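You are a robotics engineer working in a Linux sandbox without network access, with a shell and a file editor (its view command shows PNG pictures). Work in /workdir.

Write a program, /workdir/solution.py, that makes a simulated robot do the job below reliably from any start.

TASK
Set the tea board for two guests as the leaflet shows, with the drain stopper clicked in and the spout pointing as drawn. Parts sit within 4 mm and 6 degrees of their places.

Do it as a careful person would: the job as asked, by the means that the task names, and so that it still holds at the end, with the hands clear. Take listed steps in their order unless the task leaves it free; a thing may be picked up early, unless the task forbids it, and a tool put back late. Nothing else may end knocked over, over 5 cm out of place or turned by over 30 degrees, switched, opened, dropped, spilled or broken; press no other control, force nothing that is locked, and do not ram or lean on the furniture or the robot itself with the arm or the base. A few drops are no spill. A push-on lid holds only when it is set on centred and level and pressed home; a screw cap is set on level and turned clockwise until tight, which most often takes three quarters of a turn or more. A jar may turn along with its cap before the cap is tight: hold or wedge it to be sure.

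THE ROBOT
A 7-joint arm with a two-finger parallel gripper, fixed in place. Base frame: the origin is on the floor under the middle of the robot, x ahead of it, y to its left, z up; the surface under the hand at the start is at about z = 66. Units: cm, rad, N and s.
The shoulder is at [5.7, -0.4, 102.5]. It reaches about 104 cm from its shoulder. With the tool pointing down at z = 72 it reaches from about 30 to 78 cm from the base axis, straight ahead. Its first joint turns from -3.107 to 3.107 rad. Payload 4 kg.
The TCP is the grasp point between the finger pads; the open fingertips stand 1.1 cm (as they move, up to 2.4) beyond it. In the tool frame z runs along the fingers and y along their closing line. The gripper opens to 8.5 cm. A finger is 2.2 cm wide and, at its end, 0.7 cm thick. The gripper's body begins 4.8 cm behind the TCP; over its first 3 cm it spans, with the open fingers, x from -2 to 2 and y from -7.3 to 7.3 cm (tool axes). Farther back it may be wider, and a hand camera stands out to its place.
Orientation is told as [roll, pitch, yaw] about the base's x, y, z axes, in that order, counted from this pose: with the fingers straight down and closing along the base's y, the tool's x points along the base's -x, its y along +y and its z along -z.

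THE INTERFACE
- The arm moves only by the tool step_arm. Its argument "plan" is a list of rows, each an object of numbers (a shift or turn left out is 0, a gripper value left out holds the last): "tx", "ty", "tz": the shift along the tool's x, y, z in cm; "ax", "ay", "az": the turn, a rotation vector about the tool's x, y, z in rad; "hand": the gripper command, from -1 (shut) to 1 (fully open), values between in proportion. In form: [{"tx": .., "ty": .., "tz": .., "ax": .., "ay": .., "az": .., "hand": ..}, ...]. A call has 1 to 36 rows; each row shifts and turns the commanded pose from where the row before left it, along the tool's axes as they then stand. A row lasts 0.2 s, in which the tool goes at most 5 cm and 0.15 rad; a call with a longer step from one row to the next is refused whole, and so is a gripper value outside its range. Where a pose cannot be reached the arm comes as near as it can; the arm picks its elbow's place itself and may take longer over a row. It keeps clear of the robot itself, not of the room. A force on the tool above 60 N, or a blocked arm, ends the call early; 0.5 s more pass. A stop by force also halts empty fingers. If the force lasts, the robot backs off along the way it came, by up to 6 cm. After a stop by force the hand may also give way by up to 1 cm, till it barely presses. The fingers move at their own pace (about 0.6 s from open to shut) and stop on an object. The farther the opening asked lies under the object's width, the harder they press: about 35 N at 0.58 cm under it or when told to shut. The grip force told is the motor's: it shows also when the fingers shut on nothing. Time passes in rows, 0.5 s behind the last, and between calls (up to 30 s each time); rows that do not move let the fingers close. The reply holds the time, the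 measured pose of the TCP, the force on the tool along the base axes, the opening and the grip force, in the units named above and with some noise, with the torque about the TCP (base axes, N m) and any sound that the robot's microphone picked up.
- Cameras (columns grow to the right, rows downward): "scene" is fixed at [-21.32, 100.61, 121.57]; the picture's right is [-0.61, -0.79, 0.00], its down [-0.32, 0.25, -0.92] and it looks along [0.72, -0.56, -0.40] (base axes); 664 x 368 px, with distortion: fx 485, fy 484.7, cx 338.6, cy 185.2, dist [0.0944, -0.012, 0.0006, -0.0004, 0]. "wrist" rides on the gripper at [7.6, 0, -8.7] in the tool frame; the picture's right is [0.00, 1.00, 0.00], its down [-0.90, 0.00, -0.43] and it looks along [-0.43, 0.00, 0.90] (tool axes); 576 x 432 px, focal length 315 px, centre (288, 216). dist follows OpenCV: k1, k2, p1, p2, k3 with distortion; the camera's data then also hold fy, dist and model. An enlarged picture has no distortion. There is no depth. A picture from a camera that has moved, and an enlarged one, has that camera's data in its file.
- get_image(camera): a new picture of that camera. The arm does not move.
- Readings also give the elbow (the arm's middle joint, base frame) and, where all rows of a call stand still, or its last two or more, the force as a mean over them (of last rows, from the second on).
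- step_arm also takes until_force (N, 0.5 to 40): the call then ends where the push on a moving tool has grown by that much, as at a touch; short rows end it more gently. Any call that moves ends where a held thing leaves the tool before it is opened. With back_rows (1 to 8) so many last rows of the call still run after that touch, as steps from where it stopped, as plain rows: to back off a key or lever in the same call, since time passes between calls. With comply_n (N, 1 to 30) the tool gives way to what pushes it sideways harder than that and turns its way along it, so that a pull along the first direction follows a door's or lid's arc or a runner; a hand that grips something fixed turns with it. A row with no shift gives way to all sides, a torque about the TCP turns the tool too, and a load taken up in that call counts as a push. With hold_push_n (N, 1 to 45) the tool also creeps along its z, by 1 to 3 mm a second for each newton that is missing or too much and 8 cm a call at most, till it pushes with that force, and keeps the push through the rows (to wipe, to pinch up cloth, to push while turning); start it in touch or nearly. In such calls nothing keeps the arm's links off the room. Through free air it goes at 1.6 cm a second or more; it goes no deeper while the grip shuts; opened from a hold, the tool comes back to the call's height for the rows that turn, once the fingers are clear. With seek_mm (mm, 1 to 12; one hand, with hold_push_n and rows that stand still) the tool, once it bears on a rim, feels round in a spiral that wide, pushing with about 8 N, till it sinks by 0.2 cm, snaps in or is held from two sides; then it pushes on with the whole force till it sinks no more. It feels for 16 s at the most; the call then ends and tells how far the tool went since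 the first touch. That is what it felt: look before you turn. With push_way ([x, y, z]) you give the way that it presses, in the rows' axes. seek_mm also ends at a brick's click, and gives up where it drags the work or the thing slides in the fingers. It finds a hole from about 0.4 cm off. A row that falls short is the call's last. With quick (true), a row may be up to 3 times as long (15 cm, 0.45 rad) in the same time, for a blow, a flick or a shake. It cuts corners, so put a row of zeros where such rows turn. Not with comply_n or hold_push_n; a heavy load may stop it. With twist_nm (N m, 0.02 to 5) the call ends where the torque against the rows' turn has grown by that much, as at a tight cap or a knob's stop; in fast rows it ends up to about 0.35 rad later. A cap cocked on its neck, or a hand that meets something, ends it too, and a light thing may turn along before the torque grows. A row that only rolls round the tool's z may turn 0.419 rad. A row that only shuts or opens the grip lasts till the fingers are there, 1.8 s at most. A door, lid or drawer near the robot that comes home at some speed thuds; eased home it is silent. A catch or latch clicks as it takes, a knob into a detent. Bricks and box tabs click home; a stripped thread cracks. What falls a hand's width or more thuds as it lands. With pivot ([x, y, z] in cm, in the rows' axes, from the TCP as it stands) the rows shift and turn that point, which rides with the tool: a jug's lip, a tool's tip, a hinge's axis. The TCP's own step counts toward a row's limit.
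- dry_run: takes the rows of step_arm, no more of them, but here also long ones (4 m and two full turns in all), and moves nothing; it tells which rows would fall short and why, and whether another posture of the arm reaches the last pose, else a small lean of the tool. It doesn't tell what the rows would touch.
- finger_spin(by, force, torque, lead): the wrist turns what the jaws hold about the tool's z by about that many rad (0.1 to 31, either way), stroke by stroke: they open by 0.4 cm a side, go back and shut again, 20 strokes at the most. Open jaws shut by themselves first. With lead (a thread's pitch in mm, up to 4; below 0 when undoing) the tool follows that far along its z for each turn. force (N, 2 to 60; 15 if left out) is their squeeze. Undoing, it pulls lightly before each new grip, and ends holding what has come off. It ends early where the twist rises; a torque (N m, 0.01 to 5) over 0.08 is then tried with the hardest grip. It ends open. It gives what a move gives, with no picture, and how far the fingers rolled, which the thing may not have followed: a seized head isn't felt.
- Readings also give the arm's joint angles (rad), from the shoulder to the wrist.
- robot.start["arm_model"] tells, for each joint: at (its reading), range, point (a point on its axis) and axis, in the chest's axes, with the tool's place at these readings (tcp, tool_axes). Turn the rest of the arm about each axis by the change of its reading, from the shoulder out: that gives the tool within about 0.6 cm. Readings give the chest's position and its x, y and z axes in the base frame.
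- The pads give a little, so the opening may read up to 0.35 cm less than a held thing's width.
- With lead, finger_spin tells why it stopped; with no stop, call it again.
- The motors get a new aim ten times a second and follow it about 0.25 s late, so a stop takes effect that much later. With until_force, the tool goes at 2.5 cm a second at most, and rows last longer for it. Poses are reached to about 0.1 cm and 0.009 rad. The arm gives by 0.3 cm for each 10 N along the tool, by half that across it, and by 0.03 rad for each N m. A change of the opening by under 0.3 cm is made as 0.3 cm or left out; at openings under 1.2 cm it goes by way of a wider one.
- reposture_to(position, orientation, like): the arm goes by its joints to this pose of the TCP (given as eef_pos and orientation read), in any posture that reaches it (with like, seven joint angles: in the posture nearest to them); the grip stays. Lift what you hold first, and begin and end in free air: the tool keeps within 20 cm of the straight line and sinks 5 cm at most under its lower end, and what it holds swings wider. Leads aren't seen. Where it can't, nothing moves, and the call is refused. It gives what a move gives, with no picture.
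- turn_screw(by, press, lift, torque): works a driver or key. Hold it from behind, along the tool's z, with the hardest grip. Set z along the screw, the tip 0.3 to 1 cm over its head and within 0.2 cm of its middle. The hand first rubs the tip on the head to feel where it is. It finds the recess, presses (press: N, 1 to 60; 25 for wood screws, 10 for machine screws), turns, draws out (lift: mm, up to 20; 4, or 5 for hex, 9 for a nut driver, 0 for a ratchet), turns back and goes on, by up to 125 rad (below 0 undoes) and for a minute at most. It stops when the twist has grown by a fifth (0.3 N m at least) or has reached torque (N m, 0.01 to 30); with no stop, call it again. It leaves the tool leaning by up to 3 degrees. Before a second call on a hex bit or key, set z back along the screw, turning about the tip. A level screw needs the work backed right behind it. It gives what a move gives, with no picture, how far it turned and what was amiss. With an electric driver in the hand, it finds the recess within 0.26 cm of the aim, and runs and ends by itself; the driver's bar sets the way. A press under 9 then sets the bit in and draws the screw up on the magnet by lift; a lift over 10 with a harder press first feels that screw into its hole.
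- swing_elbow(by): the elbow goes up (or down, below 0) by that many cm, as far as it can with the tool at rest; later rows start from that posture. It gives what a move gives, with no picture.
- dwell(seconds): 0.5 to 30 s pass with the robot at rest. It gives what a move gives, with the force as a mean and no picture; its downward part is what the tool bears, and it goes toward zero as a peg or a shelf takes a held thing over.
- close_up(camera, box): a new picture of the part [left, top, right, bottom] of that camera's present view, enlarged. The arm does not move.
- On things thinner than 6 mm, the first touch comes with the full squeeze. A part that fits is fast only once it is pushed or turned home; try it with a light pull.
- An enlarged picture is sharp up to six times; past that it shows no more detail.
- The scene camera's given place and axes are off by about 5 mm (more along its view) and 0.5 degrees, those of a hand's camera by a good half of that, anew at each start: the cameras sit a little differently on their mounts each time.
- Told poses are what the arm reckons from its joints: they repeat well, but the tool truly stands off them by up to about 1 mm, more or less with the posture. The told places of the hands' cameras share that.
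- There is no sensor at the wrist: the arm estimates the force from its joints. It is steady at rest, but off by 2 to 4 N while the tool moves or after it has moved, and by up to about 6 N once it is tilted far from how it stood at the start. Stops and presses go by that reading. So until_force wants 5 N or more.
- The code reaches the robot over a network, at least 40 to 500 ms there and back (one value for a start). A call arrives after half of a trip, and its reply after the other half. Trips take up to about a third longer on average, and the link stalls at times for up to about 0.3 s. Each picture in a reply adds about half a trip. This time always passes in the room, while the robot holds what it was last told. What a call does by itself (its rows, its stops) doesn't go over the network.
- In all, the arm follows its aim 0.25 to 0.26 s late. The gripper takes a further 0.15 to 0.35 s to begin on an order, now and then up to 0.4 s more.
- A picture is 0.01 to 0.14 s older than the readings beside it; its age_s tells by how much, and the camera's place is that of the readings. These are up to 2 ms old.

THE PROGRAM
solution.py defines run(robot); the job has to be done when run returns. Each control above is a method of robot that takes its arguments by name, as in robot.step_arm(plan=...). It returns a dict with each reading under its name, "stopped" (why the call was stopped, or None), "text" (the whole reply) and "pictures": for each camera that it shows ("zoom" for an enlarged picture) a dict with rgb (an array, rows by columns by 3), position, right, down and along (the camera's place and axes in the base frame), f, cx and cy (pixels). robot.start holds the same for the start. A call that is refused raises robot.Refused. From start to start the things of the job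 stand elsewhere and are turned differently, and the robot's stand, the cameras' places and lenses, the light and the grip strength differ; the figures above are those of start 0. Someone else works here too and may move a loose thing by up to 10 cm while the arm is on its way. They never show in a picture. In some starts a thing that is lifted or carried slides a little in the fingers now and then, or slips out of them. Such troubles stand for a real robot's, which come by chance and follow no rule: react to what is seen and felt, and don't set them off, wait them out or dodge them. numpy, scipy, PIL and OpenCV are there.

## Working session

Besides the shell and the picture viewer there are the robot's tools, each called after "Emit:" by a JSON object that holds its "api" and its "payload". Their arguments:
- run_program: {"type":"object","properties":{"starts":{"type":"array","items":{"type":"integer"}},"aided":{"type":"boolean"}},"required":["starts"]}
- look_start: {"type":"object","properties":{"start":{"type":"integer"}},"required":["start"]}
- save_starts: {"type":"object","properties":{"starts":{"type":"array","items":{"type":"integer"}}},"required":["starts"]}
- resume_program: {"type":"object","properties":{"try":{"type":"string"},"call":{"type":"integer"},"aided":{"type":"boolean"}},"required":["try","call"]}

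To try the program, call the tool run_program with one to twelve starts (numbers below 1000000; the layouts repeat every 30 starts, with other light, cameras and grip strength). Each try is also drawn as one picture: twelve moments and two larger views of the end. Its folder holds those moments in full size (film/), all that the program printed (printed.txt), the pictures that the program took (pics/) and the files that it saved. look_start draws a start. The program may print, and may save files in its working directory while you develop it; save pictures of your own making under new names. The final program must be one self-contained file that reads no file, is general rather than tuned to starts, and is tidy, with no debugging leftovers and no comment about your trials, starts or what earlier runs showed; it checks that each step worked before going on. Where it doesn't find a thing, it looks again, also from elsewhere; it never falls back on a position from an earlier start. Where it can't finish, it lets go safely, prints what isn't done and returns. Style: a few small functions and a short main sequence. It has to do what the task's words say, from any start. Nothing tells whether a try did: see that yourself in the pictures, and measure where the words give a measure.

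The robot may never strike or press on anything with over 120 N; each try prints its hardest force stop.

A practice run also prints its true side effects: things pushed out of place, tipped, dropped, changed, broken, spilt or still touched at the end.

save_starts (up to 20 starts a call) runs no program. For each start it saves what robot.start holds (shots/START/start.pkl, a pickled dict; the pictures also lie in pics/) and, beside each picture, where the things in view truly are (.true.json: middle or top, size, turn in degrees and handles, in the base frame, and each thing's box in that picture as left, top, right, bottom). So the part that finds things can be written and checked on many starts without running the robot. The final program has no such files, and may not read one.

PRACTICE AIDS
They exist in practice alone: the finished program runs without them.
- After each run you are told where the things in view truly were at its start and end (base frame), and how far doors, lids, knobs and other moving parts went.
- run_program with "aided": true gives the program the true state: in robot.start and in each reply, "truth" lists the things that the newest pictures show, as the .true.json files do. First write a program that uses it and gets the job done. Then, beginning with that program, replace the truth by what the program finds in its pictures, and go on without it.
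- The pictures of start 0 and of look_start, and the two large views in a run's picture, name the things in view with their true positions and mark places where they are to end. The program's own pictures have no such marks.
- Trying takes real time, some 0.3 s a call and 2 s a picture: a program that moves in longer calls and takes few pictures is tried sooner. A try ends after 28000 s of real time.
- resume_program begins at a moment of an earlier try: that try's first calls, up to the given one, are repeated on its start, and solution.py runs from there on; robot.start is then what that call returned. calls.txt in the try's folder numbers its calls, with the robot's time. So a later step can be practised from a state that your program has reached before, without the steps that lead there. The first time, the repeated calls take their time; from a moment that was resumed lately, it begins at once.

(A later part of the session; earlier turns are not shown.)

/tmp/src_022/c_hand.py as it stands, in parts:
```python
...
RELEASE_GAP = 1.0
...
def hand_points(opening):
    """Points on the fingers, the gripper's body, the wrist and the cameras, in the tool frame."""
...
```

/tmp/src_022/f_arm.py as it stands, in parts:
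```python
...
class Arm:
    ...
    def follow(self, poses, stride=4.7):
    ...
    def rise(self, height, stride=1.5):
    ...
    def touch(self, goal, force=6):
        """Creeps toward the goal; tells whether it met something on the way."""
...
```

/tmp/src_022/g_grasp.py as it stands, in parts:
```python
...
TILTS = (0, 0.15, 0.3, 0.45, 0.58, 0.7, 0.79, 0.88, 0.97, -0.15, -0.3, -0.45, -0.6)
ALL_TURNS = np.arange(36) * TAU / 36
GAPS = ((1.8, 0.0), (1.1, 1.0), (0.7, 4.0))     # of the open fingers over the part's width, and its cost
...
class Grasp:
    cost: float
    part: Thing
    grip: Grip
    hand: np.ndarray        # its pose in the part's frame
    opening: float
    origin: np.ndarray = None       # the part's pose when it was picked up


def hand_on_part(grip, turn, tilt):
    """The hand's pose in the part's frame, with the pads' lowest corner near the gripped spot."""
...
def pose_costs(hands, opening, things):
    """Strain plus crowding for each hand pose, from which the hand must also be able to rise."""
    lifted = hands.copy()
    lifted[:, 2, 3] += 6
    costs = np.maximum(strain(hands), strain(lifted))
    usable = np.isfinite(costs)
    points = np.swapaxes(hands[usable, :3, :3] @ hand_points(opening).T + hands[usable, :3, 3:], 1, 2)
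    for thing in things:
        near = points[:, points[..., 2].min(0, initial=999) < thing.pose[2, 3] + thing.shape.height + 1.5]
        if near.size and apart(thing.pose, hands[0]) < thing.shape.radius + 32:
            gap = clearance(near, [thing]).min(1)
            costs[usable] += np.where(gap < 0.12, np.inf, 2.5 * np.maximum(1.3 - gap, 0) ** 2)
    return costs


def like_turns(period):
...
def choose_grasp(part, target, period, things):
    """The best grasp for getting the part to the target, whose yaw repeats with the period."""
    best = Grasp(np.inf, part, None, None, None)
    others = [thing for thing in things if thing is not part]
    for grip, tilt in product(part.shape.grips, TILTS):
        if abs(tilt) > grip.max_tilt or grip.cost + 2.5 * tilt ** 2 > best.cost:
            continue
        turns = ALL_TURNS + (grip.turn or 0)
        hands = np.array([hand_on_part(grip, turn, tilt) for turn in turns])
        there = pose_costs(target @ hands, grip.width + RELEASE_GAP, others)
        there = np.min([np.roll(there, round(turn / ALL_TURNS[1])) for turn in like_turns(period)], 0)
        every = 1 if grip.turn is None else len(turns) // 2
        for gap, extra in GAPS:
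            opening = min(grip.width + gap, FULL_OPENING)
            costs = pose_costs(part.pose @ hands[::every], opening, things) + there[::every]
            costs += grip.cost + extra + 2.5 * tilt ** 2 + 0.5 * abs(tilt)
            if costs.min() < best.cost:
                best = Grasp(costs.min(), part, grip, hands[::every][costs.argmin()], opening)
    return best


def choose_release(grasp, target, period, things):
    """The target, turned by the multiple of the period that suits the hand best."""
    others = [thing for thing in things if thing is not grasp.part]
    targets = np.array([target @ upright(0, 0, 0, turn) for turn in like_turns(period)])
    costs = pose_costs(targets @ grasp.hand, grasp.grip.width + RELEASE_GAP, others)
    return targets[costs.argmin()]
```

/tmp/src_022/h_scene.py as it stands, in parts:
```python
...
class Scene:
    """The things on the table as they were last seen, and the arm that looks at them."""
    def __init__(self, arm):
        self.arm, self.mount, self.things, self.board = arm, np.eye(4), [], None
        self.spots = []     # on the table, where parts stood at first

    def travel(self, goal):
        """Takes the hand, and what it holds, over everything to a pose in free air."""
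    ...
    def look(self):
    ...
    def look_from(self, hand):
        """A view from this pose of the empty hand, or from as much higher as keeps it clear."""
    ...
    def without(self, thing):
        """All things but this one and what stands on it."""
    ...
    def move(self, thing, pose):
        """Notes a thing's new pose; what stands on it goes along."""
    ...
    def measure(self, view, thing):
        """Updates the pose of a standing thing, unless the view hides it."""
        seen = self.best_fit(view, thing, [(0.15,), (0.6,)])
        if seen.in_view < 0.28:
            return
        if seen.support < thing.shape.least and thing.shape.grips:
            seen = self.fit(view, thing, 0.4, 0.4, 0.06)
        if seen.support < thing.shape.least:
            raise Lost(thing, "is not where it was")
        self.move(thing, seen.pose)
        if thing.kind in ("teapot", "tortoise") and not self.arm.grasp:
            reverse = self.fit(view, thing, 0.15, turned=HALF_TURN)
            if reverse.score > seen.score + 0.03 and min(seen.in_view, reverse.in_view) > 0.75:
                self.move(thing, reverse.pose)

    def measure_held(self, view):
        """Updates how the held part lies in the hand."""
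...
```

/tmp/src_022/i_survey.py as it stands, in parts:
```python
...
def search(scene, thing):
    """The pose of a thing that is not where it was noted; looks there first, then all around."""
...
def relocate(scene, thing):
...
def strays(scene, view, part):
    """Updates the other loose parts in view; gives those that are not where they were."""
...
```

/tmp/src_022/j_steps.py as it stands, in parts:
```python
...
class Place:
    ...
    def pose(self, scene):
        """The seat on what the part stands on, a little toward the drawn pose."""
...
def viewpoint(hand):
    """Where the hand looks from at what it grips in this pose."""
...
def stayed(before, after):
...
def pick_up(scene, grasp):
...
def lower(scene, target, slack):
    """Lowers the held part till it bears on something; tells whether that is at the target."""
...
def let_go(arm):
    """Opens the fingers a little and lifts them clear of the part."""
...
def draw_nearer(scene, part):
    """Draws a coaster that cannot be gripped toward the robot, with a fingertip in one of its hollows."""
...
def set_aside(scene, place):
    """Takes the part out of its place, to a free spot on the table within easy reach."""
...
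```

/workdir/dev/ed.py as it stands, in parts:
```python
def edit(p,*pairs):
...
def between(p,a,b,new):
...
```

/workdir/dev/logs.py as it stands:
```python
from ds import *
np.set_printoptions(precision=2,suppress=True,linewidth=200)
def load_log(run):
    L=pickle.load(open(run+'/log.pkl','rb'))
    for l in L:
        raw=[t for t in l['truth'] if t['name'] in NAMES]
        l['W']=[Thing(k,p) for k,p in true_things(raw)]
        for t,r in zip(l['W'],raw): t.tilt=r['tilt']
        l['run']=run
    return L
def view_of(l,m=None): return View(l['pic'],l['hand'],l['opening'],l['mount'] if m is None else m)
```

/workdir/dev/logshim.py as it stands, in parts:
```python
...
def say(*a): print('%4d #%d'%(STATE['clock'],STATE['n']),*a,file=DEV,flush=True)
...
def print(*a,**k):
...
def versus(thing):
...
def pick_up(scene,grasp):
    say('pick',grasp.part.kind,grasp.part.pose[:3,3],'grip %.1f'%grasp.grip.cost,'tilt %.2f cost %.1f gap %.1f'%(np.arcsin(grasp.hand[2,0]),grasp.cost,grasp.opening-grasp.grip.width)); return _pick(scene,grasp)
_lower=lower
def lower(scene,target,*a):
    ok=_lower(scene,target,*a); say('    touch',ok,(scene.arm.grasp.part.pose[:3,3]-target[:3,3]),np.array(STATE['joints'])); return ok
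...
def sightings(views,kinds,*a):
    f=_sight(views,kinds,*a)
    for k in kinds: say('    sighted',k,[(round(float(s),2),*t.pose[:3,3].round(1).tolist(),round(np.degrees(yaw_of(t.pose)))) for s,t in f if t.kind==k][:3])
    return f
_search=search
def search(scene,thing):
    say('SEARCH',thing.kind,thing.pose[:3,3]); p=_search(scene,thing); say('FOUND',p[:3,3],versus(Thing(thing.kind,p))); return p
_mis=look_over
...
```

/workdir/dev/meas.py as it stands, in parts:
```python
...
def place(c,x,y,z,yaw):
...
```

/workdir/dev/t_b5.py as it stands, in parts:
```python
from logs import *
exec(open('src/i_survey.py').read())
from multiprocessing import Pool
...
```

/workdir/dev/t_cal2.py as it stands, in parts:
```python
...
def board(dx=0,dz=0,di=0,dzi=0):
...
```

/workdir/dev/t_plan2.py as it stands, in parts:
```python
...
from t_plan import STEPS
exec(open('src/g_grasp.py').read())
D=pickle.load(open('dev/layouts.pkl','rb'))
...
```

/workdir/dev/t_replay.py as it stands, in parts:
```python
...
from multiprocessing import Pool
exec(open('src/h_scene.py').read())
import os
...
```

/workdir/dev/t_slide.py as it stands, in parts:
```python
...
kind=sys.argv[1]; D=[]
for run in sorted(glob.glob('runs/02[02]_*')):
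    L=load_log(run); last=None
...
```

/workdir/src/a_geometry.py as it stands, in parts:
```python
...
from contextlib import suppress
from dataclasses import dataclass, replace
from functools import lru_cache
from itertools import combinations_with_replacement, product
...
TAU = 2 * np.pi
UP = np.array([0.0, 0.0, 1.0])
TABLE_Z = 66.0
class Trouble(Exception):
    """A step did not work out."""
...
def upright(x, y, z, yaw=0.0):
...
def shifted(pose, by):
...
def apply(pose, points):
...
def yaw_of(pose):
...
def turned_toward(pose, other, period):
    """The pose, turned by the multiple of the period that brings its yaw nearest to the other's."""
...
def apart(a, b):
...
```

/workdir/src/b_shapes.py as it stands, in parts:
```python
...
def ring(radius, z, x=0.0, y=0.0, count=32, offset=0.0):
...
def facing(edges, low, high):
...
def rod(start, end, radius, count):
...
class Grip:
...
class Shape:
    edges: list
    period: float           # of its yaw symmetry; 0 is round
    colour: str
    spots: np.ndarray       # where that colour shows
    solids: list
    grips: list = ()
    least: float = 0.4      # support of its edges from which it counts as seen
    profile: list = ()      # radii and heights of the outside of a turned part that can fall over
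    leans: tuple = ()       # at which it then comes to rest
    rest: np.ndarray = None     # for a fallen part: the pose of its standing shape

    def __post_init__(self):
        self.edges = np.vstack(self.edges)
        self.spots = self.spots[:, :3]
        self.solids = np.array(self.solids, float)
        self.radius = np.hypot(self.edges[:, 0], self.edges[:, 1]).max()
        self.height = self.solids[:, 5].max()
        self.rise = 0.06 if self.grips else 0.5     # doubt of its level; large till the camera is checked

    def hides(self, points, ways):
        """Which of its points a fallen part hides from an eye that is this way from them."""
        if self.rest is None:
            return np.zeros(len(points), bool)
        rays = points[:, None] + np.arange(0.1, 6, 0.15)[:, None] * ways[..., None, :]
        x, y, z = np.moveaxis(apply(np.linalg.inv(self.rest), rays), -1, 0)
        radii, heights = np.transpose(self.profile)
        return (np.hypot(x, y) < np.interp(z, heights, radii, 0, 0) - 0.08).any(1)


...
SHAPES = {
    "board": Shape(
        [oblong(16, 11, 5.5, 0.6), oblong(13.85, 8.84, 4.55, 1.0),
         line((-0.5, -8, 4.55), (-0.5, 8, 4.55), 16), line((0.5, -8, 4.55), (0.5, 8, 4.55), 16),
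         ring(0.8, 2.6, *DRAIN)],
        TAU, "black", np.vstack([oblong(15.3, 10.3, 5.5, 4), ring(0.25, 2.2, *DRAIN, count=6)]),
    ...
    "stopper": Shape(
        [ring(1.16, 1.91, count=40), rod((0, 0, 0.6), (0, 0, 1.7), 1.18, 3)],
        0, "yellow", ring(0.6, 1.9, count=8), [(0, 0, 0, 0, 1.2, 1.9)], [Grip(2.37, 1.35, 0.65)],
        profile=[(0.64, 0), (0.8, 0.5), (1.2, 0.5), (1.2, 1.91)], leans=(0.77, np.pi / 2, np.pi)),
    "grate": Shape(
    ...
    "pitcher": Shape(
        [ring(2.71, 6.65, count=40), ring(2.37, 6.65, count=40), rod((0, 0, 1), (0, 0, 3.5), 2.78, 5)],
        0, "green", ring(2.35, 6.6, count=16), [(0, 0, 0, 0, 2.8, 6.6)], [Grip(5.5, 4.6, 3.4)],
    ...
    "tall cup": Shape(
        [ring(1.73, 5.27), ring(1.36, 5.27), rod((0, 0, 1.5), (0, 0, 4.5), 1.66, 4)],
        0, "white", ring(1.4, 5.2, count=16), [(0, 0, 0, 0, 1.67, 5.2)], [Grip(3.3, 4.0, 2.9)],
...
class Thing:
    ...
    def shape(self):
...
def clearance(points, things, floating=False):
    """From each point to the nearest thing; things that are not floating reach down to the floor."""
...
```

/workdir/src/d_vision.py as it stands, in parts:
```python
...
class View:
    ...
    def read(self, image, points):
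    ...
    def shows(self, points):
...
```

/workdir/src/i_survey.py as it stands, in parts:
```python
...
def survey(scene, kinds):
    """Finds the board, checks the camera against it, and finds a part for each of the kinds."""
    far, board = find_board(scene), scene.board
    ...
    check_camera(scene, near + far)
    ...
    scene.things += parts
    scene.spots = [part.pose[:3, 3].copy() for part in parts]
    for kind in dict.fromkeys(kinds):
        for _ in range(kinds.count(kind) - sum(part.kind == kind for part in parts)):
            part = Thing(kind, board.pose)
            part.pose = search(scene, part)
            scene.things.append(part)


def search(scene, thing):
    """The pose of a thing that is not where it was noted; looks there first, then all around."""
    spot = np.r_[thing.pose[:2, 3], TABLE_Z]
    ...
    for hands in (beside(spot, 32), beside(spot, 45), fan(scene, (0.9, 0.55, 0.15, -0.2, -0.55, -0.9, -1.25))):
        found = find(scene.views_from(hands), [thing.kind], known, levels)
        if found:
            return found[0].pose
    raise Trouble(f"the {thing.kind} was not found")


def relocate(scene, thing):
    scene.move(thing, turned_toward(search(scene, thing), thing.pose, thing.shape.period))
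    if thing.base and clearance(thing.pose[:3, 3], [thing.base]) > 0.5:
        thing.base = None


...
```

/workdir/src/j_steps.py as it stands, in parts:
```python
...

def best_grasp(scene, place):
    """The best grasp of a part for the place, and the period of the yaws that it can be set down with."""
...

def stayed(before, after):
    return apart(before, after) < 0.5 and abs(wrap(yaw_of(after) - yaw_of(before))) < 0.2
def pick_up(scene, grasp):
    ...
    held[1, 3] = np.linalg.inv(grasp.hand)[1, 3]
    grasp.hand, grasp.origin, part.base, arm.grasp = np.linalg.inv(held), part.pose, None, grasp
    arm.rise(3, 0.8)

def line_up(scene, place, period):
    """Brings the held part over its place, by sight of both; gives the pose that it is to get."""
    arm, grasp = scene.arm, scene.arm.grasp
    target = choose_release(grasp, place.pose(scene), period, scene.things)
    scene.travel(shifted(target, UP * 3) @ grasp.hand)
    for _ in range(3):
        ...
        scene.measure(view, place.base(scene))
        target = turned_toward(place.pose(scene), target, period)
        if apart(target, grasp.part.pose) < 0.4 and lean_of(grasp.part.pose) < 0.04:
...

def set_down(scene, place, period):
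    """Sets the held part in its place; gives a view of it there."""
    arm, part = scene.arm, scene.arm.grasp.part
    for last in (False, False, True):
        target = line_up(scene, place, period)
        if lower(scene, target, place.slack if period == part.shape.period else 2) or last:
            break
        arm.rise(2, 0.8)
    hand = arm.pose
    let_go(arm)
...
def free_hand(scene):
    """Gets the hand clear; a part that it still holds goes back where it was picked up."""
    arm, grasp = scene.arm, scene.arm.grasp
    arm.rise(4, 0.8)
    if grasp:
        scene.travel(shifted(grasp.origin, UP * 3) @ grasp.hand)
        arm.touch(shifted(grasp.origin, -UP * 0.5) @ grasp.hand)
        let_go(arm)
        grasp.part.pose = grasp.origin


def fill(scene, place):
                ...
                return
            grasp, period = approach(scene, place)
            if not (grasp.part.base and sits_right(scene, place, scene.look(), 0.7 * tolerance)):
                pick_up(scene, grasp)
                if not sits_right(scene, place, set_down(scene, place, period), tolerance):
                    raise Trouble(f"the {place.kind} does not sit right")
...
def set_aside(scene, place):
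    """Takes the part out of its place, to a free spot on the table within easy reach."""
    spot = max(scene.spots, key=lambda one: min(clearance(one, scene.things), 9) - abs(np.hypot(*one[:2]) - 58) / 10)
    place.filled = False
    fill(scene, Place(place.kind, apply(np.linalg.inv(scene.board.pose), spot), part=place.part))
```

```bash
cd /workdir && cat > /tmp/e3.py <<'EOF'
import sys; sys.path.insert(0,'dev')
from ed import *
edit('src/b_shapes.py',
("[ring(1.16, 1.91, count=40), rod((0, 0, 0.6), (0, 0, 1.7), 1.18, 3)],",
 "[ring(1.16, 1.91, count=40), facing(ring(1.16, 0.5), -1, -0.05), rod((0, 0, 0.6), (0, 0, 1.7), 1.18, 3)],"),
("[ring(2.71, 6.65, count=40), ring(2.37, 6.65, count=40), rod((0, 0, 1), (0, 0, 3.5), 2.78, 5)],",
 "[ring(2.71, 6.65, count=40), ring(2.37, 6.65, count=40), facing(ring(2.72, 0.88, count=64), -0.75, -0.05),\n         rod((0, 0, 1), (0, 0, 3.5), 2.78, 3)],"),
("[ring(1.73, 5.27), ring(1.36, 5.27), rod((0, 0, 1.5), (0, 0, 4.5), 1.66, 4)],",
 "[ring(1.73, 5.27), ring(1.36, 5.27), facing(ring(1.72, 4.45), -1, -0.1), facing(ring(1.65, 1.15), -0.35, -0.02),\n         facing(ring(1.22, 0), -1, -0.35), rod((0, 0, 1.3), (0, 0, 4.5), 1.68, 4)],"))

edit('src/g_grasp.py',
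('''    opening: float
    origin: np.ndarray = None       # the part's pose when it was picked up
''','''    opening: float
    period: float = 0.0     # of the yaws that the part can be set down with
    lean: float = 0.0       # that a fallen part is to be set down with
    change: np.ndarray = None       # from the part's frame to the one that it has at that lean
'''),
('''    points = np.swapaxes(hands[usable, :3, :3] @ hand_points(opening).T + hands[usable, :3, 3:], 1, 2)
''','''    body = hand_points(opening)
    points = np.swapaxes(hands[usable, :3, :3] @ body.T + hands[usable, :3, 3:], 1, 2)
    costs[usable] += np.where((points[..., 2] > TABLE_Z + np.where(body[:, 2] < -4, 0.6, -0.35)).all(1), 0, np.inf)
'''),
('''        if near.size and apart(thing.pose, hands[0]) < thing.shape.radius + 32:
''','''        if near.size and np.hypot(*(hands[:, :2, 3] - thing.pose[:2, 3]).T).min() < thing.shape.radius + 32:
'''),
('''hands[::every][costs.argmin()], opening)
''','''hands[::every][costs.argmin()], opening, period)
'''),
('''def choose_release(grasp, target, period, things):
    """The target, turned by the multiple of the period that suits the hand best."""
    others = [thing for thing in things if thing is not grasp.part]
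    targets = np.array([target @ upright(0, 0, 0, turn) for turn in like_turns(period)])
    costs = pose_costs(targets @ grasp.hand, grasp.grip.width + RELEASE_GAP, others)
    return targets[costs.argmin()]
''','''def choose_release(part, hand, targets, things):
    """The best of these poses for a part that is held so, and its cost; a fallen part is laid ready for righting."""
    others, grip = [thing for thing in things if thing is not part], part.shape.grips[0]
    costs = pose_costs(targets @ hand, grip.width + RELEASE_GAP, others)
    if part.lean:
        costs += np.minimum(pose_costs(targets @ hand_on_part(grip, -np.pi / 2, 0.79), grip.width + 1.8, others), 20)
    return targets[costs.argmin()], costs.min()


def choose_righting(part, spots, things):
    """The best grasp of a fallen part for setting it on one of the spots, if possible with less lean."""
    best, grip = Grasp(np.inf, part, None, None, None), part.shape.grips[0]
    others = [thing for thing in things if thing is not part]
    yaws = np.array([upright(0, 0, 0, turn) for turn in like_turns(part.shape.period)])
    leans = [lean for lean in (0.0, *SHAPES[part.kind].leans) if 0 <= part.lean - lean < 1.75]
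    for lean, turn, tilt, (gap, extra) in product(leans, (-np.pi / 2, np.pi / 2), (*TILTS, -0.7, -0.79), GAPS):
        hand, opening, laid = hand_on_part(grip, turn, tilt), grip.width + gap, replace(part, lean=lean)
        change = part.shape.rest @ np.linalg.inv(laid.shape.rest if lean else np.eye(4))
        held = np.linalg.inv(change) @ hand
        if -0.72 < held[2, 0] < 0.84:
            costs = pose_costs(part.pose @ yaws @ hand, opening, things) + extra + 12 * lean + 2.5 * (tilt ** 2 + held[2, 0] ** 2)
            if costs.min() < best.cost:
                cost, yaw = costs.min() + choose_release(laid, held, spots, others)[1], yaws[costs.argmin()]
                if cost < best.cost:
                    best = Grasp(cost, part, grip, yaw @ hand, opening, lean=lean, change=yaw @ change)
    return best
'''))
EOF
python3 /tmp/e3.py; export OMP_NUM_THREADS=1; time python3 dev/t_find.py 'runs/022_*' 
```

```text
board T [0.72, 0.72, 0.74, 0.74, 0.76, 0.77] err 0.52 0.01 miss []
      flip [(0.06, '022:47'), (0.09, '022:43'), (0.1, '022:40'), (0.1, '022:42'), (0.11, '022:49')]
      ov [(0.51, '022:44', 'board'), (0.46, '022:48', 'board'), (0.45, '022:44', 'board'), (0.41, '022:48', 'board')]
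      F [(0.27, '022:47', 'leaflet'), (0.27, '022:47', 'leaflet'), (0.23, '022:48', 'grate'), (0.22, '022:46', 'leaflet')]
leaflet T [0.45, 0.53, 0.53, 0.54, 0.54, 0.55] err 0.63 0.01 miss []
      flip [(0.12, '022:47'), (0.25, '022:43'), (0.27, '022:42'), (0.27, '022:49'), (0.29, '022:46')]
      ov [(0.42, '022:41', 'leaflet'), (0.39, '022:49', 'leaflet'), (0.39, '022:49', 'leaflet'), (0.36, '022:41', 'leaflet')]
      F [(0.29, '022:45', 'leaflet'), (0.29, '022:49', 'leaflet'), (0.26, '022:40', 'leaflet'), (0.26, '022:42', 'leaflet')]
stopper T [0.83, 0.84, 0.85, 0.87, 0.88, 0.89] err 0.19 0.0 miss []
      ov [(0.36, '022:48', 'coaster'), (0.35, '022:48', 'coaster'), (0.34, '022:49', 'wide cup'), (0.28, '022:40', 'coaster')]
      F [(0.53, '022:47', 'tall cup'), (0.3, '022:45', 'tortoise'), (0.26, '022:44', 'grate'), (0.23, '022:43', 'pitcher')]
grate T [0.84, 0.87, 0.89, 0.89, 0.9, 0.9] err 0.18 0.01 miss []
      ov [(0.54, '022:48', 'grate'), (0.52, '022:46', 'grate'), (0.51, '022:45', 'grate'), (0.51, '022:47', 'grate')]
      F [(0.13, '022:41', 'grate'), (0.13, '022:49', 'grate')]
teapot T [0.76, 0.76, 0.77, 0.78, 0.79, 0.8] err 0.19 0.01 miss []
      flip [(0.06, '022:45'), (0.08, '022:42'), (0.09, '022:47'), (0.1, '022:44'), (0.11, '022:40')]
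      ov [(0.3, '022:43', 'teapot'), (0.27, '022:43', 'teapot'), (0.26, '022:43', 'teapot'), (0.26, '022:43', 'teapot')]
      F [(0.14, '022:47', 'wide cup'), (0.13, '022:43', 'tall cup'), (0.13, '022:43', 'tall cup'), (0.12, '022:47', 'wide cup')]
lid T [0.71, 0.75, 0.75, 0.8, 0.81, 0.82] err 0.2 0.0 miss []
      ov [(0.46, '022:43', 'teapot'), (0.45, '022:49', 'teapot'), (0.44, '022:43', 'teapot'), (0.44, '022:44', 'teapot')]
      F [(0.38, '022:42', 'grate'), (0.21, '022:47', 'teapot'), (0.17, '022:44', 'leaflet'), (0.13, '022:41', 'grate')]
pitcher T [0.74, 0.8, 0.8, 0.83, 0.83, 0.85] err 0.25 0.0 miss []
      ov [(0.33, '022:42', 'pitcher'), (0.27, '022:47', 'pitcher'), (0.23, '022:48', 'pitcher'), (0.2, '022:42', 'pitcher')]
      F [(0.17, '022:48', 'tortoise'), (0.16, '022:42', 'wide cup'), (0.13, '022:42', 'lid'), (0.12, '022:41', 'stopper')]
sieve T [0.66, 0.73, 0.74, 0.75, 0.75, 0.75] err 0.17 0.0 miss []
      ov [(0.49, '022:49', 'wide cup'), (0.48, '022:49', 'wide cup'), (0.47, '022:45', 'wide cup'), (0.47, '022:48', 'wide cup')]
      F [(0.26, '022:41', 'grate'), (0.17, '022:45', 'leaflet'), (0.16, '022:45', 'leaflet'), (0.14, '022:45', 'grate')]
tortoise T [0.7, 0.76, 0.77, 0.78, 0.78, 0.8] err 0.23 0.03 miss []
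      flip [(0.19, '022:40'), (0.21, '022:49'), (0.25, '022:46'), (0.25, '022:47'), (0.26, '022:44')]
      ov [(0.47, '022:41', 'tortoise'), (0.46, '022:47', 'tortoise'), (0.43, '022:41', 'tortoise'), (0.39, '022:47', 'tortoise')]
      F [(0.21, '022:46', 'pitcher'), (0.19, '022:48', 'tall cup'), (0.18, '022:40', 'tall cup'), (0.18, '022:40', 'tall cup')]
coaster T [0.81, 0.83, 0.84, 0.85, 0.85, 0.85] err 0.21 0.01 miss []
      ov [(0.52, '022:45', 'coaster'), (0.47, '022:40', 'coaster'), (0.44, '022:45', 'coaster'), (0.44, '022:46', 'coaster')]
      F [(0.28, '022:44', 'leaflet'), (0.24, '022:41', 'leaflet'), (0.24, '022:49', 'leaflet'), (0.22, '022:44', 'leaflet')]
tall cup T [0.72, 0.77, 0.79, 0.81, 0.81, 0.81] err 0.18 0.0 miss []
      ov [(0.44, '022:47', 'sieve'), (0.4, '022:45', 'wide cup'), (0.4, '022:49', 'wide cup'), (0.4, '022:49', 'wide cup')]
      F [(0.3, '022:45', 'sieve'), (0.26, '022:40', 'tortoise'), (0.24, '022:49', 'tortoise'), (0.23, '022:40', 'tall cup')]
wide cup T [0.69, 0.73, 0.81, 0.83, 0.83, 0.84] err 0.21 0.0 miss []
      ov [(0.57, '022:44', 'sieve'), (0.57, '022:46', 'sieve'), (0.56, '022:41', 'sieve'), (0.56, '022:41', 'sieve')]
      F [(0.3, '022:49', 'sieve'), (0.29, '022:42', 'tall cup'), (0.29, '022:47', 'tall cup'), (0.28, '022:41', 'grate')]
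real	3m52.879s
user	6m17.851s
sys	0m12.619s
```

```bash
cd /workdir && cat > /tmp/e4.py <<'EOF'
import sys; sys.path.insert(0,'dev')
from ed import *
edit('src/b_shapes.py',("[Grip(2.37, 1.35, 0.65)],\n        profile","[Grip(2.37, 1.35, 0.65)], least=0.55,\n        profile"))
between('src/g_grasp.py','def choose_release(',None,'''def choose_release(grasp, targets, things):
    """The best of these poses for the held part, and its cost; a fallen part is laid ready to be righted."""
    part, width = grasp.part, grasp.grip.width
    others = [thing for thing in things if thing is not part]
    costs = pose_costs(targets @ grasp.hand, width + RELEASE_GAP, others)
    if part.lean:
        righting = hand_on_part(part.shape.grips[0], -np.pi / 2, 0.79)
        costs += np.minimum(pose_costs(targets @ righting, width + GAPS[0][0], others), 20)
    return targets[costs.argmin()], costs.min()


def choose_righting(part, targets, things):
    """The best grasp of a fallen part for setting it down at one of the targets, if possible with less lean."""
    best, others = Grasp(np.inf, part, None, None, None), [thing for thing in things if thing is not part]
    yaws = np.array([upright(0, 0, 0, turn) for turn in like_turns(part.shape.period)])
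    leans = [lean for lean in (0.0, *SHAPES[part.kind].leans) if 0 <= part.lean - lean < 1.75]
    for lean, grip, turn, tilt in product(leans, part.shape.grips, (-np.pi / 2, np.pi / 2), (*TILTS, -0.7, -0.79)):
        hand, laid = hand_on_part(grip, turn, tilt), replace(part, lean=lean)
        change = part.shape.rest @ np.linalg.inv(laid.shape.rest)
        held = Grasp(0, laid, grip, np.linalg.inv(change) @ hand, None)
        for gap, extra in GAPS * bool(-0.72 < held.hand[2, 0] < 0.84):
            costs = pose_costs(part.pose @ yaws @ hand, grip.width + gap, things)
            cost = costs.min() + grip.cost + extra + 12 * lean + 2.5 * (tilt ** 2 + held.hand[2, 0] ** 2)
            if cost < best.cost:
                cost, yaw = cost + choose_release(held, targets, others)[1], yaws[costs.argmin()]
            if cost < best.cost:
                best = Grasp(cost, part, grip, yaw @ hand, grip.width + gap, lean=lean, change=yaw @ change)
    return best
''')
edit('src/b_shapes.py',
("    rest: np.ndarray = None     # for a fallen part: the pose of its standing shape\n",
 "    rest: np.ndarray = field(default_factory=frame)     # the pose of the standing shape in a fallen one\n"),
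("        if self.rest is None:\n","        if self.rest[2, 2] == 1:\n"))
edit('src/a_geometry.py',("import dataclass, replace\n","import dataclass, field, replace\n"))
edit('src/h_scene.py',("self.spots = []     # on the table, where parts stood at first","self.spots = []     # poses on the table that parts had at first"),
('''        if thing.kind in ("teapot", "tortoise") and not self.arm.grasp:''','''        if thing.shape.grips and thing.shape.period == TAU and not self.arm.grasp:'''))
edit('src/i_survey.py',
("scene.spots = [part.pose[:3, 3].copy() for part in parts]","scene.spots = [part.pose for part in parts]"),
('''            part = Thing(kind, board.pose)
            part.pose = search(scene, part)
            scene.things.append(part)
''','''            scene.things.append(search(scene, Thing(kind, board.pose)))
'''),
('''    """The pose of a thing that is not where it was noted; looks there first, then all around."""''',
 '''    """Finds a thing that is not where it was noted, standing or fallen; looks there first, then all around."""'''),
('''[thing.kind], known, levels)
        if found:
            return found[0].pose
''','''[thing.kind], known, levels, (0.0, *SHAPES[thing.kind].leans))
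        if found:
            return found[0]
'''),
('''    scene.move(thing, turned_toward(search(scene, thing), thing.pose, thing.shape.period))
    if thing.base and clearance(thing.pose[:3, 3], [thing.base]) > 0.5:
''','''    found = search(scene, thing)
    scene.move(thing, turned_toward(found.pose, thing.pose, found.shape.period))
    thing.lean = found.lean
    if thing.base and (thing.lean or clearance(thing.pose[:3, 3], [thing.base]) > 0.5):
'''))
between('src/j_steps.py','def best_grasp(','def stayed(','''def free_poses(scene, part):
    """Poses with room for the part on the table, at and between the spots where parts stood at first."""
    pairs = combinations_with_replacement([pose[:2, 3] for pose in scene.spots], 2)
    spots = np.unique([np.round((0.45 * (a + b) + 0.1 * scene.board.pose[:2, 3]) / 4) * 4 for a, b in pairs], axis=0)
    poses = [upright(*spot, TABLE_Z, yaw) for spot in spots for yaw in ALL_TURNS[::3]]
    poses = np.array(poses + scene.spots * (part.shape.radius > 5))
    points = replace(part, pose=np.eye(4)).points()
    room = clearance(np.array([apply(pose, points) for pose in poses]), scene.without(part)).min(1)
    return poses[room >= min(2.5, room.max() - 0.3)]


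def best_grasp(scene, place):
    """The best grasp of a part for the place; a fallen part comes first."""
    parts = [place.part] if place.part else [thing for thing in scene.things
                                             if thing.kind == place.kind and not thing.base]
    for part in parts:
        if part.lean:
            return choose_righting(part, free_poses(scene, part), scene.things)
    for period in (SHAPES[place.kind].period, 0):
        grasp = min((choose_grasp(part, place.pose(scene), period, scene.things) for part in parts),
                    key=lambda one: one.cost)
        if grasp.hand is not None:
            break
    return grasp


def approach(scene, place):
    """Goes over a part for the place, till it is seen to stand where its grasp was chosen for."""
    checked = set()
    for _ in range(9):
        grasp = best_grasp(scene, place)
        part, planned = grasp.part, grasp.part.pose
        if grasp.hand is None:
            draw_nearer(scene, part)
            continue
        view = scene.look_from(viewpoint(part.pose @ grasp.hand))
        scene.measure(view, part)
        missing = [thing for thing in strays(scene, view, part) if thing not in checked]
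        for thing in missing:
            with suppress(Trouble):
                relocate(scene, thing)
        checked.update(missing)
        if not missing and stayed(planned, part.pose):
            if not part.lean:
                return grasp
            turn_up(scene, grasp)
    raise Trouble(f"the {place.kind} could not be made out")


''')
edit('src/j_steps.py',
("grasp.hand, grasp.origin, part.base, arm.grasp = np.linalg.inv(held), part.pose, None, grasp","grasp.hand, part.base, arm.grasp = np.linalg.inv(held), None, grasp"),
("def line_up(scene, place, period):","def line_up(scene, place):"),
('''    target = choose_release(grasp, place.pose(scene), period, scene.things)
''','''    targets = np.array([place.pose(scene) @ upright(0, 0, 0, turn) for turn in like_turns(grasp.period)])
    target, _ = choose_release(grasp, targets, scene.things)
'''),
("target = turned_toward(place.pose(scene), target, period)","target = turned_toward(place.pose(scene), target, grasp.period)"),
('''def set_down(scene, place, period):
    """Sets the held part in its place; gives a view of it there."""
    arm, part = scene.arm, scene.arm.grasp.part
    for last in (False, False, True):
        target = line_up(scene, place, period)
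        if lower(scene, target, place.slack if period == part.shape.period else 2) or last:
            break
        arm.rise(2, 0.8)
''','''def put_aside(scene):
    """Sets the held part down on a free spot of the table."""
    arm, grasp = scene.arm, scene.arm.grasp
    target, _ = choose_release(grasp, free_poses(scene, grasp.part), scene.things)
    scene.travel(shifted(target, UP * 3) @ grasp.hand)
    view = scene.look()
    with suppress(Trouble):
        scene.measure_held(view)
    arm.follow([shifted(target, UP * 1.2) @ grasp.hand], 0.8)
    arm.touch(shifted(target, -UP) @ grasp.hand)
    let_go(arm)
    grasp.part.pose = target


def turn_up(scene, grasp):
    """Picks up a fallen part and sets it down with the lean that the grasp was chosen for."""
    part = grasp.part
    pick_up(scene, grasp)
    part.lean, part.pose, grasp.hand = grasp.lean, part.pose @ grasp.change, np.linalg.inv(grasp.change) @ grasp.hand
    put_aside(scene)
    relocate(scene, part)


def set_down(scene, place):
    """Sets the held part in its place, and lets go only if it sinks to its seat; gives a view of it there."""
    arm, part = scene.arm, scene.arm.grasp.part
    for _ in range(3):
        target = line_up(scene, place)
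        if lower(scene, target, place.slack if arm.grasp.period == part.shape.period else 2):
            break
        arm.rise(2, 0.8)
    else:
        raise Trouble(f"the {part.kind} does not sink to its seat")
'''),
('''    """Gets the hand clear; a part that it still holds goes back where it was picked up."""
    arm, grasp = scene.arm, scene.arm.grasp
    arm.rise(4, 0.8)
    if grasp:
        scene.travel(shifted(grasp.origin, UP * 3) @ grasp.hand)
        arm.touch(shifted(grasp.origin, -UP * 0.5) @ grasp.hand)
        let_go(arm)
        grasp.part.pose = grasp.origin
''','''    scene.arm.rise(4, 0.8)
    if scene.arm.grasp:
        put_aside(scene)
'''),
("grasp, period = approach(scene, place)","grasp = approach(scene, place)"),
("set_down(scene, place, period), tolerance","set_down(scene, place), tolerance"),
('''    spot = max(scene.spots, key=lambda one: min(clearance(one, scene.things), 9) - abs(np.hypot(*one[:2]) - 58) / 10)
''','''    spot = min(free_poses(scene, place.part)[:, :3, 3], key=lambda one: abs(np.hypot(*one[:2]) - 58))
'''))
edit('dev/logshim.py',
("p=_search(scene,thing); say('FOUND',p[:3,3],versus(Thing(thing.kind,p))); return p","p=_search(scene,thing); say('FOUND',p.pose[:3,3],'lean %d'%np.degrees(p.lean),versus(p)); return p"),
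('''    for k in kinds: say('    sighted',k,[(round(float(s),2),*t.pose[:3,3].round(1).tolist(),round(np.degrees(yaw_of(t.pose)))) for s,t in f if t.kind==k][:3])''',
 '''    for k in dict.fromkeys(t.kind for t in kinds): say('    sighted',k,[(round(float(s),2),*t.pose[:3,3].round(1).tolist(),round(np.degrees(yaw_of(t.pose))),'L%d'%np.degrees(t.lean)) for s,t in f if t.kind==k][:3])'''),
("grasp.cost,grasp.opening-grasp.grip.width)); return","grasp.cost,grasp.opening-grasp.grip.width),'lean %d -> %d'%(np.degrees(grasp.part.lean),np.degrees(grasp.lean))); return"),
("_lower=lower\n","_aside=put_aside\ndef put_aside(scene):\n    p=scene.arm.grasp.part; _aside(scene); say('put aside',p.kind,p.pose[:3,3],'tilt %.2f'%np.arcsin(scene.arm.pose[2,0]),np.array(STATE['joints']))\n_lower=lower\n"))
EOF
python3 /tmp/e4.py; cat > dev/t_right.py <<'EOF'
# is there a righting grasp for parts fallen at random near their starts
from logs import *
exec(''.join(open(f).read() for f in sorted(glob.glob('src/[g-j]_*.py'))))
rng=np.random.default_rng(0); import collections; C=collections.Counter()
ORDER=['stopper','grate','teapot','tortoise','pitcher','lid','sieve','coaster','wide cup','tall cup']
for run in sorted(glob.glob('runs/02[02]_*'))[:int(sys.argv[1])]:
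    L=load_log(run); W=list({(t.kind,round(t.pose[0,3]),round(t.pose[1,3])):t for l in L[:14] for t in l['W']}.values())
    sc=Scene(None); sc.board=[t for t in W if t.kind=='board'][0]; sc.spots=[t.pose for t in W if t.shape.grips]
    for kind,lean in (('stopper',.77),('stopper',np.pi/2),('stopper',np.pi),('pitcher',1.46),('sieve',np.pi),('tall cup',1.55)):
        me=[t for t in W if t.kind==kind][0]
        sc.things=[t for t in W if t is not me and (not t.shape.grips or ORDER.index(t.kind)>=ORDER.index(kind))]
        for _ in range(50):
            p=Thing(kind,upright(*(me.pose[:2,3]+rng.normal(size=2)*4),66,rng.uniform(0,TAU)),lean)
            if clearance(p.points(),sc.things).min()>0: break
        sc.things.append(p); out=[]; t0=time.time(); room=clearance(p.points(),sc.things[:-1]).min()
        for _ in range(4):
            g=choose_righting(p,free_poses(sc,p),sc.things)
            if g.hand is None: out.append('NONE r%d room %.1f'%(np.hypot(*p.pose[:2,3]),room)); break
            t=np.arcsin(g.hand[2,0]); p.lean=g.lean; g.hand=np.linalg.inv(g.change)@g.hand
            p.pose,c=choose_release(g,free_poses(sc,p),sc.things); out.append('%.2f>%.2f L%d c%.0f'%(t,np.arcsin(g.hand[2,0]),np.degrees(p.lean),g.cost))
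            if not p.lean: break
        C[kind,round(lean,1),len(out) if not p.lean else 'fail']+=1
        print(run[5:],kind,'%d'%np.degrees(lean),'%.1fs'%(time.time()-t0),' | '.join(out))
print(sorted(C.items(),key=str))
EOF
export OMP_NUM_THREADS=1; time python3 dev/t_right.py 6
```

```text
Traceback (most recent call last):
  File "/workdir/dev/t_right.py", line 17, in <module>
    g=choose_righting(p,free_poses(sc,p),sc.things)
                        ~~~~~~~~~~^^^^^^
  File "<string>", line 326, in free_poses
TypeError: can't multiply sequence by non-int of type 'numpy.bool'

real	0m0.550s
user	0m0.395s
sys	0m0.094s
```

```bash
cd /workdir && sed -i 's/poses = np.array(poses + scene.spots \* (part.shape.radius > 5))/poses = np.array(poses + scene.spots if part.shape.radius > 5 else poses)/' src/j_steps.py; export OMP_NUM_THREADS=1; time python3 dev/t_right.py 6
```

```text
020_start30 stopper 44 0.6s -0.60>0.17 L0 c2
020_start30 stopper 90 5.5s -0.30>-0.30 L90 c28 | -0.15>-0.15 L90 c30 | -0.15>-0.15 L90 c30 | -0.15>-0.15 L90 c30
020_start30 stopper 180 5.6s 0.88>-0.69 L90 c46 | -0.45>-0.45 L90 c42 | -0.15>-0.15 L90 c30 | -0.15>-0.15 L90 c30
020_start30 pitcher 83 1.0s 0.00>0.00 L83 c19 | -0.70>0.76 L0 c3
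020_start30 sieve 180 2.3s -0.60>0.97 L90 c23 | -0.60>0.97 L0 c4
020_start30 tall cup 88 0.5s 0.79>-0.76 L0 c5
020_start31 stopper 44 0.6s -0.45>0.32 L0 c1
020_start31 stopper 90 1.3s 0.30>-0.50 L44 c14 | -0.45>0.32 L0 c1
020_start31 stopper 180 3.0s -0.15>-0.15 L180 c39 | 0.97>-0.60 L90 c26 | 0.88>-0.69 L0 c5
020_start31 pitcher 83 0.4s -0.60>0.86 L0 c4
020_start31 sieve 180 1.9s -0.60>0.97 L90 c23 | -0.70>0.87 L0 c4
020_start31 tall cup 88 1.7s 0.00>-0.00 L88 c20 | 0.79>-0.76 L0 c4
020_start32 stopper 44 0.5s NONE r57 room 0.0
020_start32 stopper 90 1.4s 0.15>0.95 L44 c15 | -0.45>0.32 L0 c2
020_start32 stopper 180 2.1s -0.70>0.87 L90 c24 | 0.88>-0.69 L0 c5
020_start32 pitcher 83 0.4s -0.60>0.86 L0 c4
020_start32 sieve 180 1.5s -0.60>0.97 L90 c23 | -0.60>0.97 L0 c4
020_start32 tall cup 88 0.4s -0.60>0.95 L0 c5
020_start33 stopper 44 1.1s -0.30>-0.30 L44 c36 | 0.45>-0.32 L0 c2
020_start33 stopper 90 0.5s NONE r44 room 0.5
020_start33 stopper 180 5.9s -0.15>-0.15 L180 c63 | 0.00>0.00 L180 c58 | 0.00>0.00 L180 c58 | 0.00>0.00 L180 c58
020_start33 pitcher 83 0.3s -0.60>0.86 L0 c5
020_start33 sieve 180 1.9s -0.60>0.97 L90 c23 | -0.60>0.97 L0 c4
020_start33 tall cup 88 1.6s 0.00>0.00 L88 c20 | -0.60>0.95 L0 c4
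020_start34 stopper 44 0.5s -0.30>0.47 L0 c3
020_start34 stopper 90 1.3s -0.15>-0.15 L90 c20 | -0.60>0.97 L0 c4
020_start34 stopper 180 7.0s 0.00>0.00 L180 c39 | 0.00>0.00 L180 c39 | 0.00>0.00 L180 c39 | 0.00>0.00 L180 c39
020_start34 pitcher 83 0.4s -0.79>0.67 L0 c5
020_start34 sieve 180 1.9s -0.60>0.97 L90 c23 | -0.79>0.78 L0 c4
020_start34 tall cup 88 1.1s 0.15>0.15 L88 c20 | -0.79>0.76 L0 c4
020_start35 stopper 44 0.4s NONE r44 room 0.1
020_start35 stopper 90 0.6s -0.70>0.87 L0 c14
020_start35 stopper 180 1.4s -0.70>0.87 L90 c29 | NONE r52 room 2.1
020_start35 pitcher 83 0.9s -0.30>-0.30 L83 c23 | -0.60>0.86 L0 c4
020_start35 sieve 180 1.6s -0.60>0.97 L90 c23 | -0.60>0.97 L0 c4
020_start35 tall cup 88 1.6s 0.00>0.00 L88 c20 | -0.60>0.95 L0 c4
[(('pitcher', 1.5, 1), 4), (('pitcher', 1.5, 2), 2), (('sieve', 3.1, 2), 6), (('stopper', 0.8, 'fail'), 2), (('stopper', 0.8, 1), 3), (('stopper', 0.8, 2), 1), (('stopper', 1.6, 'fail'), 2), (('stopper', 1.6, 1), 1), (('stopper', 1.6, 2), 3), (('stopper', 3.1, 'fail'), 4), (('stopper', 3.1, 2), 1), (('stopper', 3.1, 3), 1), (('tall cup', 1.6, 1), 2), (('tall cup', 1.6, 2), 4)]
real	1m1.114s
user	1m0.505s
sys	0m0.564s
```

```bash
cd /workdir && cat > /tmp/e5.py <<'EOF'
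import sys; sys.path.insert(0,'dev')
from ed import *
edit('src/g_grasp.py',
('''    if part.lean:
        righting = hand_on_part(part.shape.grips[0], -np.pi / 2, 0.79)
        costs += np.minimum(pose_costs(targets @ righting, width + GAPS[0][0], others), 20)
''','''    for tilt in (-0.75, -0.4, 0.4, 0.85) if part.lean else ():
        righting = hand_on_part(part.shape.grips[0], -np.sign(tilt) * np.pi / 2, tilt)
        costs += np.minimum(pose_costs(targets @ righting, width + GAPS[0][0], others), 6) / 2
'''),
("extra + 12 * lean +","extra + 25 * lean +"),
('''    lean: float = 0.0       # that a fallen part is to be set down with
    change: np.ndarray = None       # from the part's frame to the one that it has at that lean
''','''    lean: float = 0.0       # that the part is to be set down with
    change: np.ndarray = None       # if it goes to the table: from its frame to the one that it has at that lean
'''))
between('src/j_steps.py','def best_grasp(','def approach(','''def grasp_aside(scene, part):
    """The best grasp for getting the part to a free spot of the table."""
    targets = free_poses(scene, part)
    if part.lean:
        return choose_righting(part, targets, scene.things)
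    target = min(targets, key=lambda pose: abs(np.hypot(*pose[:2, 3]) - 58))
    return replace(choose_grasp(part, target, 0, scene.things), change=np.eye(4))


def grasps_for(scene, place):
    """Grasps that get a part nearer to the place, in the order in which they are preferred."""
    parts = [place.part] if place.part else [thing for thing in scene.things
                                             if thing.kind == place.kind and not thing.base]
    yield from (grasp_aside(scene, thing) for thing in scene.things if thing.base in parts)
    for period in (SHAPES[place.kind].period, 0):
        yield from sorted((choose_grasp(part, place.pose(scene), period, scene.things)
                           for part in parts if not part.lean), key=lambda grasp: grasp.cost)
    yield from (grasp_aside(scene, part) for part in parts if part.lean)
    gaps = {thing: clearance(parts[0].points(), [thing]).min() for thing in scene.without(parts[0])
            if thing.shape.grips and not thing.base}
    yield from (grasp_aside(scene, thing) for thing in sorted(gaps, key=gaps.get) if gaps[thing] < 2.5)
    draw_nearer(scene, parts[0])
    yield from grasps_for(scene, place)


''')
EOF
echo
```

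```text
(no output)
```

```bash
cd /workdir && python3 - <<'EOF'
s=open('/tmp/e5.py').read()
i=s.index("between('src/j_steps.py'")
s=s[:i]+'''between('src/j_steps.py','def best_grasp(','def stayed(',\'\'\'def grasp_aside(scene, part):
    """The best grasp for getting the part to a free spot of the table."""
    targets = free_poses(scene, part)
    if part.lean:
        return choose_righting(part, targets, scene.things)
    target = min(targets, key=lambda pose: abs(np.hypot(*pose[:2, 3]) - 58))
    return replace(choose_grasp(part, target, 0, scene.things), change=np.eye(4))


def grasps_for(scene, place, parts):
    """Grasps in the order of their need: of what is on the parts, of the parts, of what is in their way."""
    for thing in scene.things:
        if thing.base in parts or (thing in parts and thing.lean):
            yield grasp_aside(scene, thing)
    for period in (SHAPES[place.kind].period, 0):
        grasps = [choose_grasp(part, place.pose(scene), period, scene.things) for part in parts if not part.lean]
        yield from sorted(grasps, key=lambda grasp: grasp.cost)
    gaps = {thing: clearance(parts[0].points(), [thing]).min() for thing in scene.things
            if thing.shape.grips and not thing.base and thing not in parts}
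    for thing in sorted(gaps, key=gaps.get):
        if gaps[thing] < 2.5:
            yield grasp_aside(scene, thing)


def approach(scene, place):
    """Goes over a part for the place, till it is seen to stand where its grasp was chosen for."""
    parts = [place.part] if place.part else [thing for thing in scene.things
                                             if thing.kind == place.kind and not thing.base]
    checked = set()
    for _ in range(10):
        grasp = next((grasp for grasp in grasps_for(scene, place, parts) if grasp.hand is not None), None)
        if grasp is None:
            draw_nearer(scene, parts[0])
            continue
        part, planned = grasp.part, grasp.part.pose
        view = scene.look_from(viewpoint(part.pose @ grasp.hand))
        scene.measure(view, part)
        missing = [thing for thing in strays(scene, view, part) if thing not in checked]
        for thing in missing:
            with suppress(Trouble):
                relocate(scene, thing)
        checked.update(missing)
        if not missing and stayed(planned, part.pose):
            if grasp.change is None:
                return grasp
            move_aside(scene, grasp)
    raise Trouble(f"the {place.kind} could not be made out")


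\'\'\')
edit('src/j_steps.py',
(\'\'\'def turn_up(scene, grasp):
    """Picks up a fallen part and sets it down with the lean that the grasp was chosen for."""\'\'\',\'\'\'def move_aside(scene, grasp):
    """Picks up a part and sets it on the table with the lean that the grasp was chosen for."""\'\'\'))
between('src/j_steps.py','\\n\\ndef set_aside(',None,'\\n\\n')
edit('src/z_main.py',
(\'\'\'            if top.on is place and top.part and top.part.base is place.part:
                set_aside(scene, top)
\'\'\',\'\'\'            top.filled &= top.on is not place
\'\'\'))
'''
open('/tmp/e5.py','w').write(s)
EOF
python3 /tmp/e5.py; tail -30 src/j_steps.py | cat -A | tail -5; head -5 src/z_main.py; export OMP_NUM_THREADS=1; time python3 dev/t_right.py 10 | grep stopper
```

```text
            print(newest)$
            trouble = newest$
    raise Trouble(f"the {place.kind} could not be set in its place")$
$
$
# ---------------------------------------------------------------- the job

def leaflet_places():
    """The leaflet's steps in their order; x runs to the right and y to the back of the board."""
    teapot, pitcher = Place("teapot", (-7.5, 5.2, 5.5)), Place("pitcher", (4.0, 5.5, 5.5))
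020_start30 stopper 44 0.6s -0.60>0.17 L0 c2
020_start30 stopper 90 2.0s 0.45>-0.35 L44 c29 | 0.15>-0.62 L0 c2
020_start30 stopper 180 4.9s 0.88>-0.69 L90 c58 | -0.30>-0.30 L90 c46 | -0.60>0.20 L44 c26 | 0.15>-0.62 L0 c2
020_start31 stopper 44 0.4s -0.45>0.32 L0 c1
020_start31 stopper 90 1.5s 0.30>-0.50 L44 c27 | -0.45>0.32 L0 c1
020_start31 stopper 180 1.9s -0.70>0.87 L90 c49 | -0.60>0.97 L0 c6
020_start32 stopper 44 0.5s NONE r57 room 0.0
020_start32 stopper 90 1.4s 0.00>0.80 L44 c27 | -0.45>0.32 L0 c2
020_start32 stopper 180 2.5s -0.70>0.87 L90 c47 | -0.70>0.87 L0 c4
020_start33 stopper 44 1.3s -0.30>-0.30 L44 c34 | 0.45>-0.32 L0 c2
020_start33 stopper 90 0.4s NONE r44 room 0.5
020_start33 stopper 180 8.1s -0.15>-0.15 L180 c91 | -0.15>-0.15 L180 c86 | -0.15>-0.15 L180 c86 | -0.15>-0.15 L180 c86
020_start34 stopper 44 0.5s -0.30>0.47 L0 c3
020_start34 stopper 90 1.3s 0.15>-0.65 L44 c27 | -0.60>0.17 L0 c2
020_start34 stopper 180 3.8s -0.60>0.97 L90 c52 | 0.30>-0.50 L44 c26 | -0.60>0.17 L0 c2
020_start35 stopper 44 0.4s NONE r44 room 0.1
020_start35 stopper 90 0.6s -0.70>0.87 L0 c14
020_start35 stopper 180 1.6s -0.70>0.87 L90 c53 | NONE r52 room 2.1
020_start36 stopper 44 0.5s -0.45>0.32 L0 c1
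020_start36 stopper 90 1.6s -0.45>0.35 L44 c22 | -0.45>0.32 L0 c1
020_start36 stopper 180 1.9s -0.70>0.87 L90 c47 | -0.70>0.87 L0 c4
020_start37 stopper 44 0.5s 0.30>-0.47 L0 c3
020_start37 stopper 90 1.8s 0.30>-0.50 L44 c27 | -0.60>0.17 L0 c2
020_start37 stopper 180 2.4s -0.70>0.87 L90 c48 | -0.70>0.87 L0 c7
020_start38 stopper 44 2.2s 0.00>-0.00 L44 c32 | 0.45>-0.32 L0 c2
020_start38 stopper 90 0.5s NONE r68 room 2.1
020_start38 stopper 180 2.0s -0.60>0.97 L90 c64 | NONE r68 room 0.9
020_start39 stopper 44 0.4s NONE r76 room 0.2
020_start39 stopper 90 0.4s NONE r75 room 0.5
020_start39 stopper 180 3.4s 0.97>-0.60 L90 c47 | -0.70>0.87 L0 c6
[(('pitcher', 1.5, 1), 7), (('pitcher', 1.5, 2), 3), (('sieve', 3.1, 2), 10), (('stopper', 0.8, 'fail'), 3), (('stopper', 0.8, 1), 5), (('stopper', 0.8, 2), 2), (('stopper', 1.6, 'fail'), 3), (('stopper', 1.6, 1), 1), (('stopper', 1.6, 2), 6), (('stopper', 3.1, 'fail'), 3), (('stopper', 3.1, 2), 5), (('stopper', 3.1, 3), 1), (('stopper', 3.1, 4), 1), (('tall cup', 1.6, 'fail'), 1), (('tall cup', 1.6, 1), 4), (('tall cup', 1.6, 2), 5)]
real	1m39.857s
user	1m38.962s
sys	0m0.800s
```

```bash
cd /workdir && cat > dev/t_table.py <<'EOF'
from logs import *
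ims=[]
for run in sorted(glob.glob('runs/02[02]_*'))[::2]:
    L=load_log(run); n0=[i for i,l in enumerate(L) if l['mount'][0,3]!=0][0]
    W=list({(t.kind,round(t.pose[0,3]),round(t.pose[1,3])):t for l in L[:n0] for t in l['W']}.values())
    s=3; xs=np.arange(5,125,1/s); ys=np.arange(-45,115,1/s); P=np.stack([*np.meshgrid(xs,ys),np.full((len(ys),len(xs)),66.)],-1)
    acc=np.zeros(P.shape); best=np.full(P.shape[:2],1e9)
    for l in L[:n0]:
        v=view_of(l,L[n0]['mount']); ok=v.shows(P); d=np.hypot(*(P-v.pose[:3,3])[...,:2].transpose(2,0,1))/(v.pose[2,3]-66)
        m=ok&(d<best); acc[m]=v.read(v.rgb,P)[m]; best[m]=d[m]
    im=np.clip(255*(acc/np.percentile(acc,99))**.7,0,255).astype('uint8').copy()
    pts=np.vstack([t.points()[:,:2] for t in W if t.kind!='leaflet']+[apply([t for t in W if t.kind=='leaflet'][0].pose,[(-21,0,0),(21,0,0)])[:,:2]])
    cv2.polylines(im,[cv2.convexHull(((pts-(5,-45))*s).astype(np.int32))],True,(255,0,255),1); ims.append(im)
cv2.imwrite('m.png',np.vstack([np.hstack(ims[i:i+5]) for i in (0,5)])[...,::-1])
EOF
export OMP_NUM_THREADS=1; python3 dev/t_table.py
```

```text
(no output)
```

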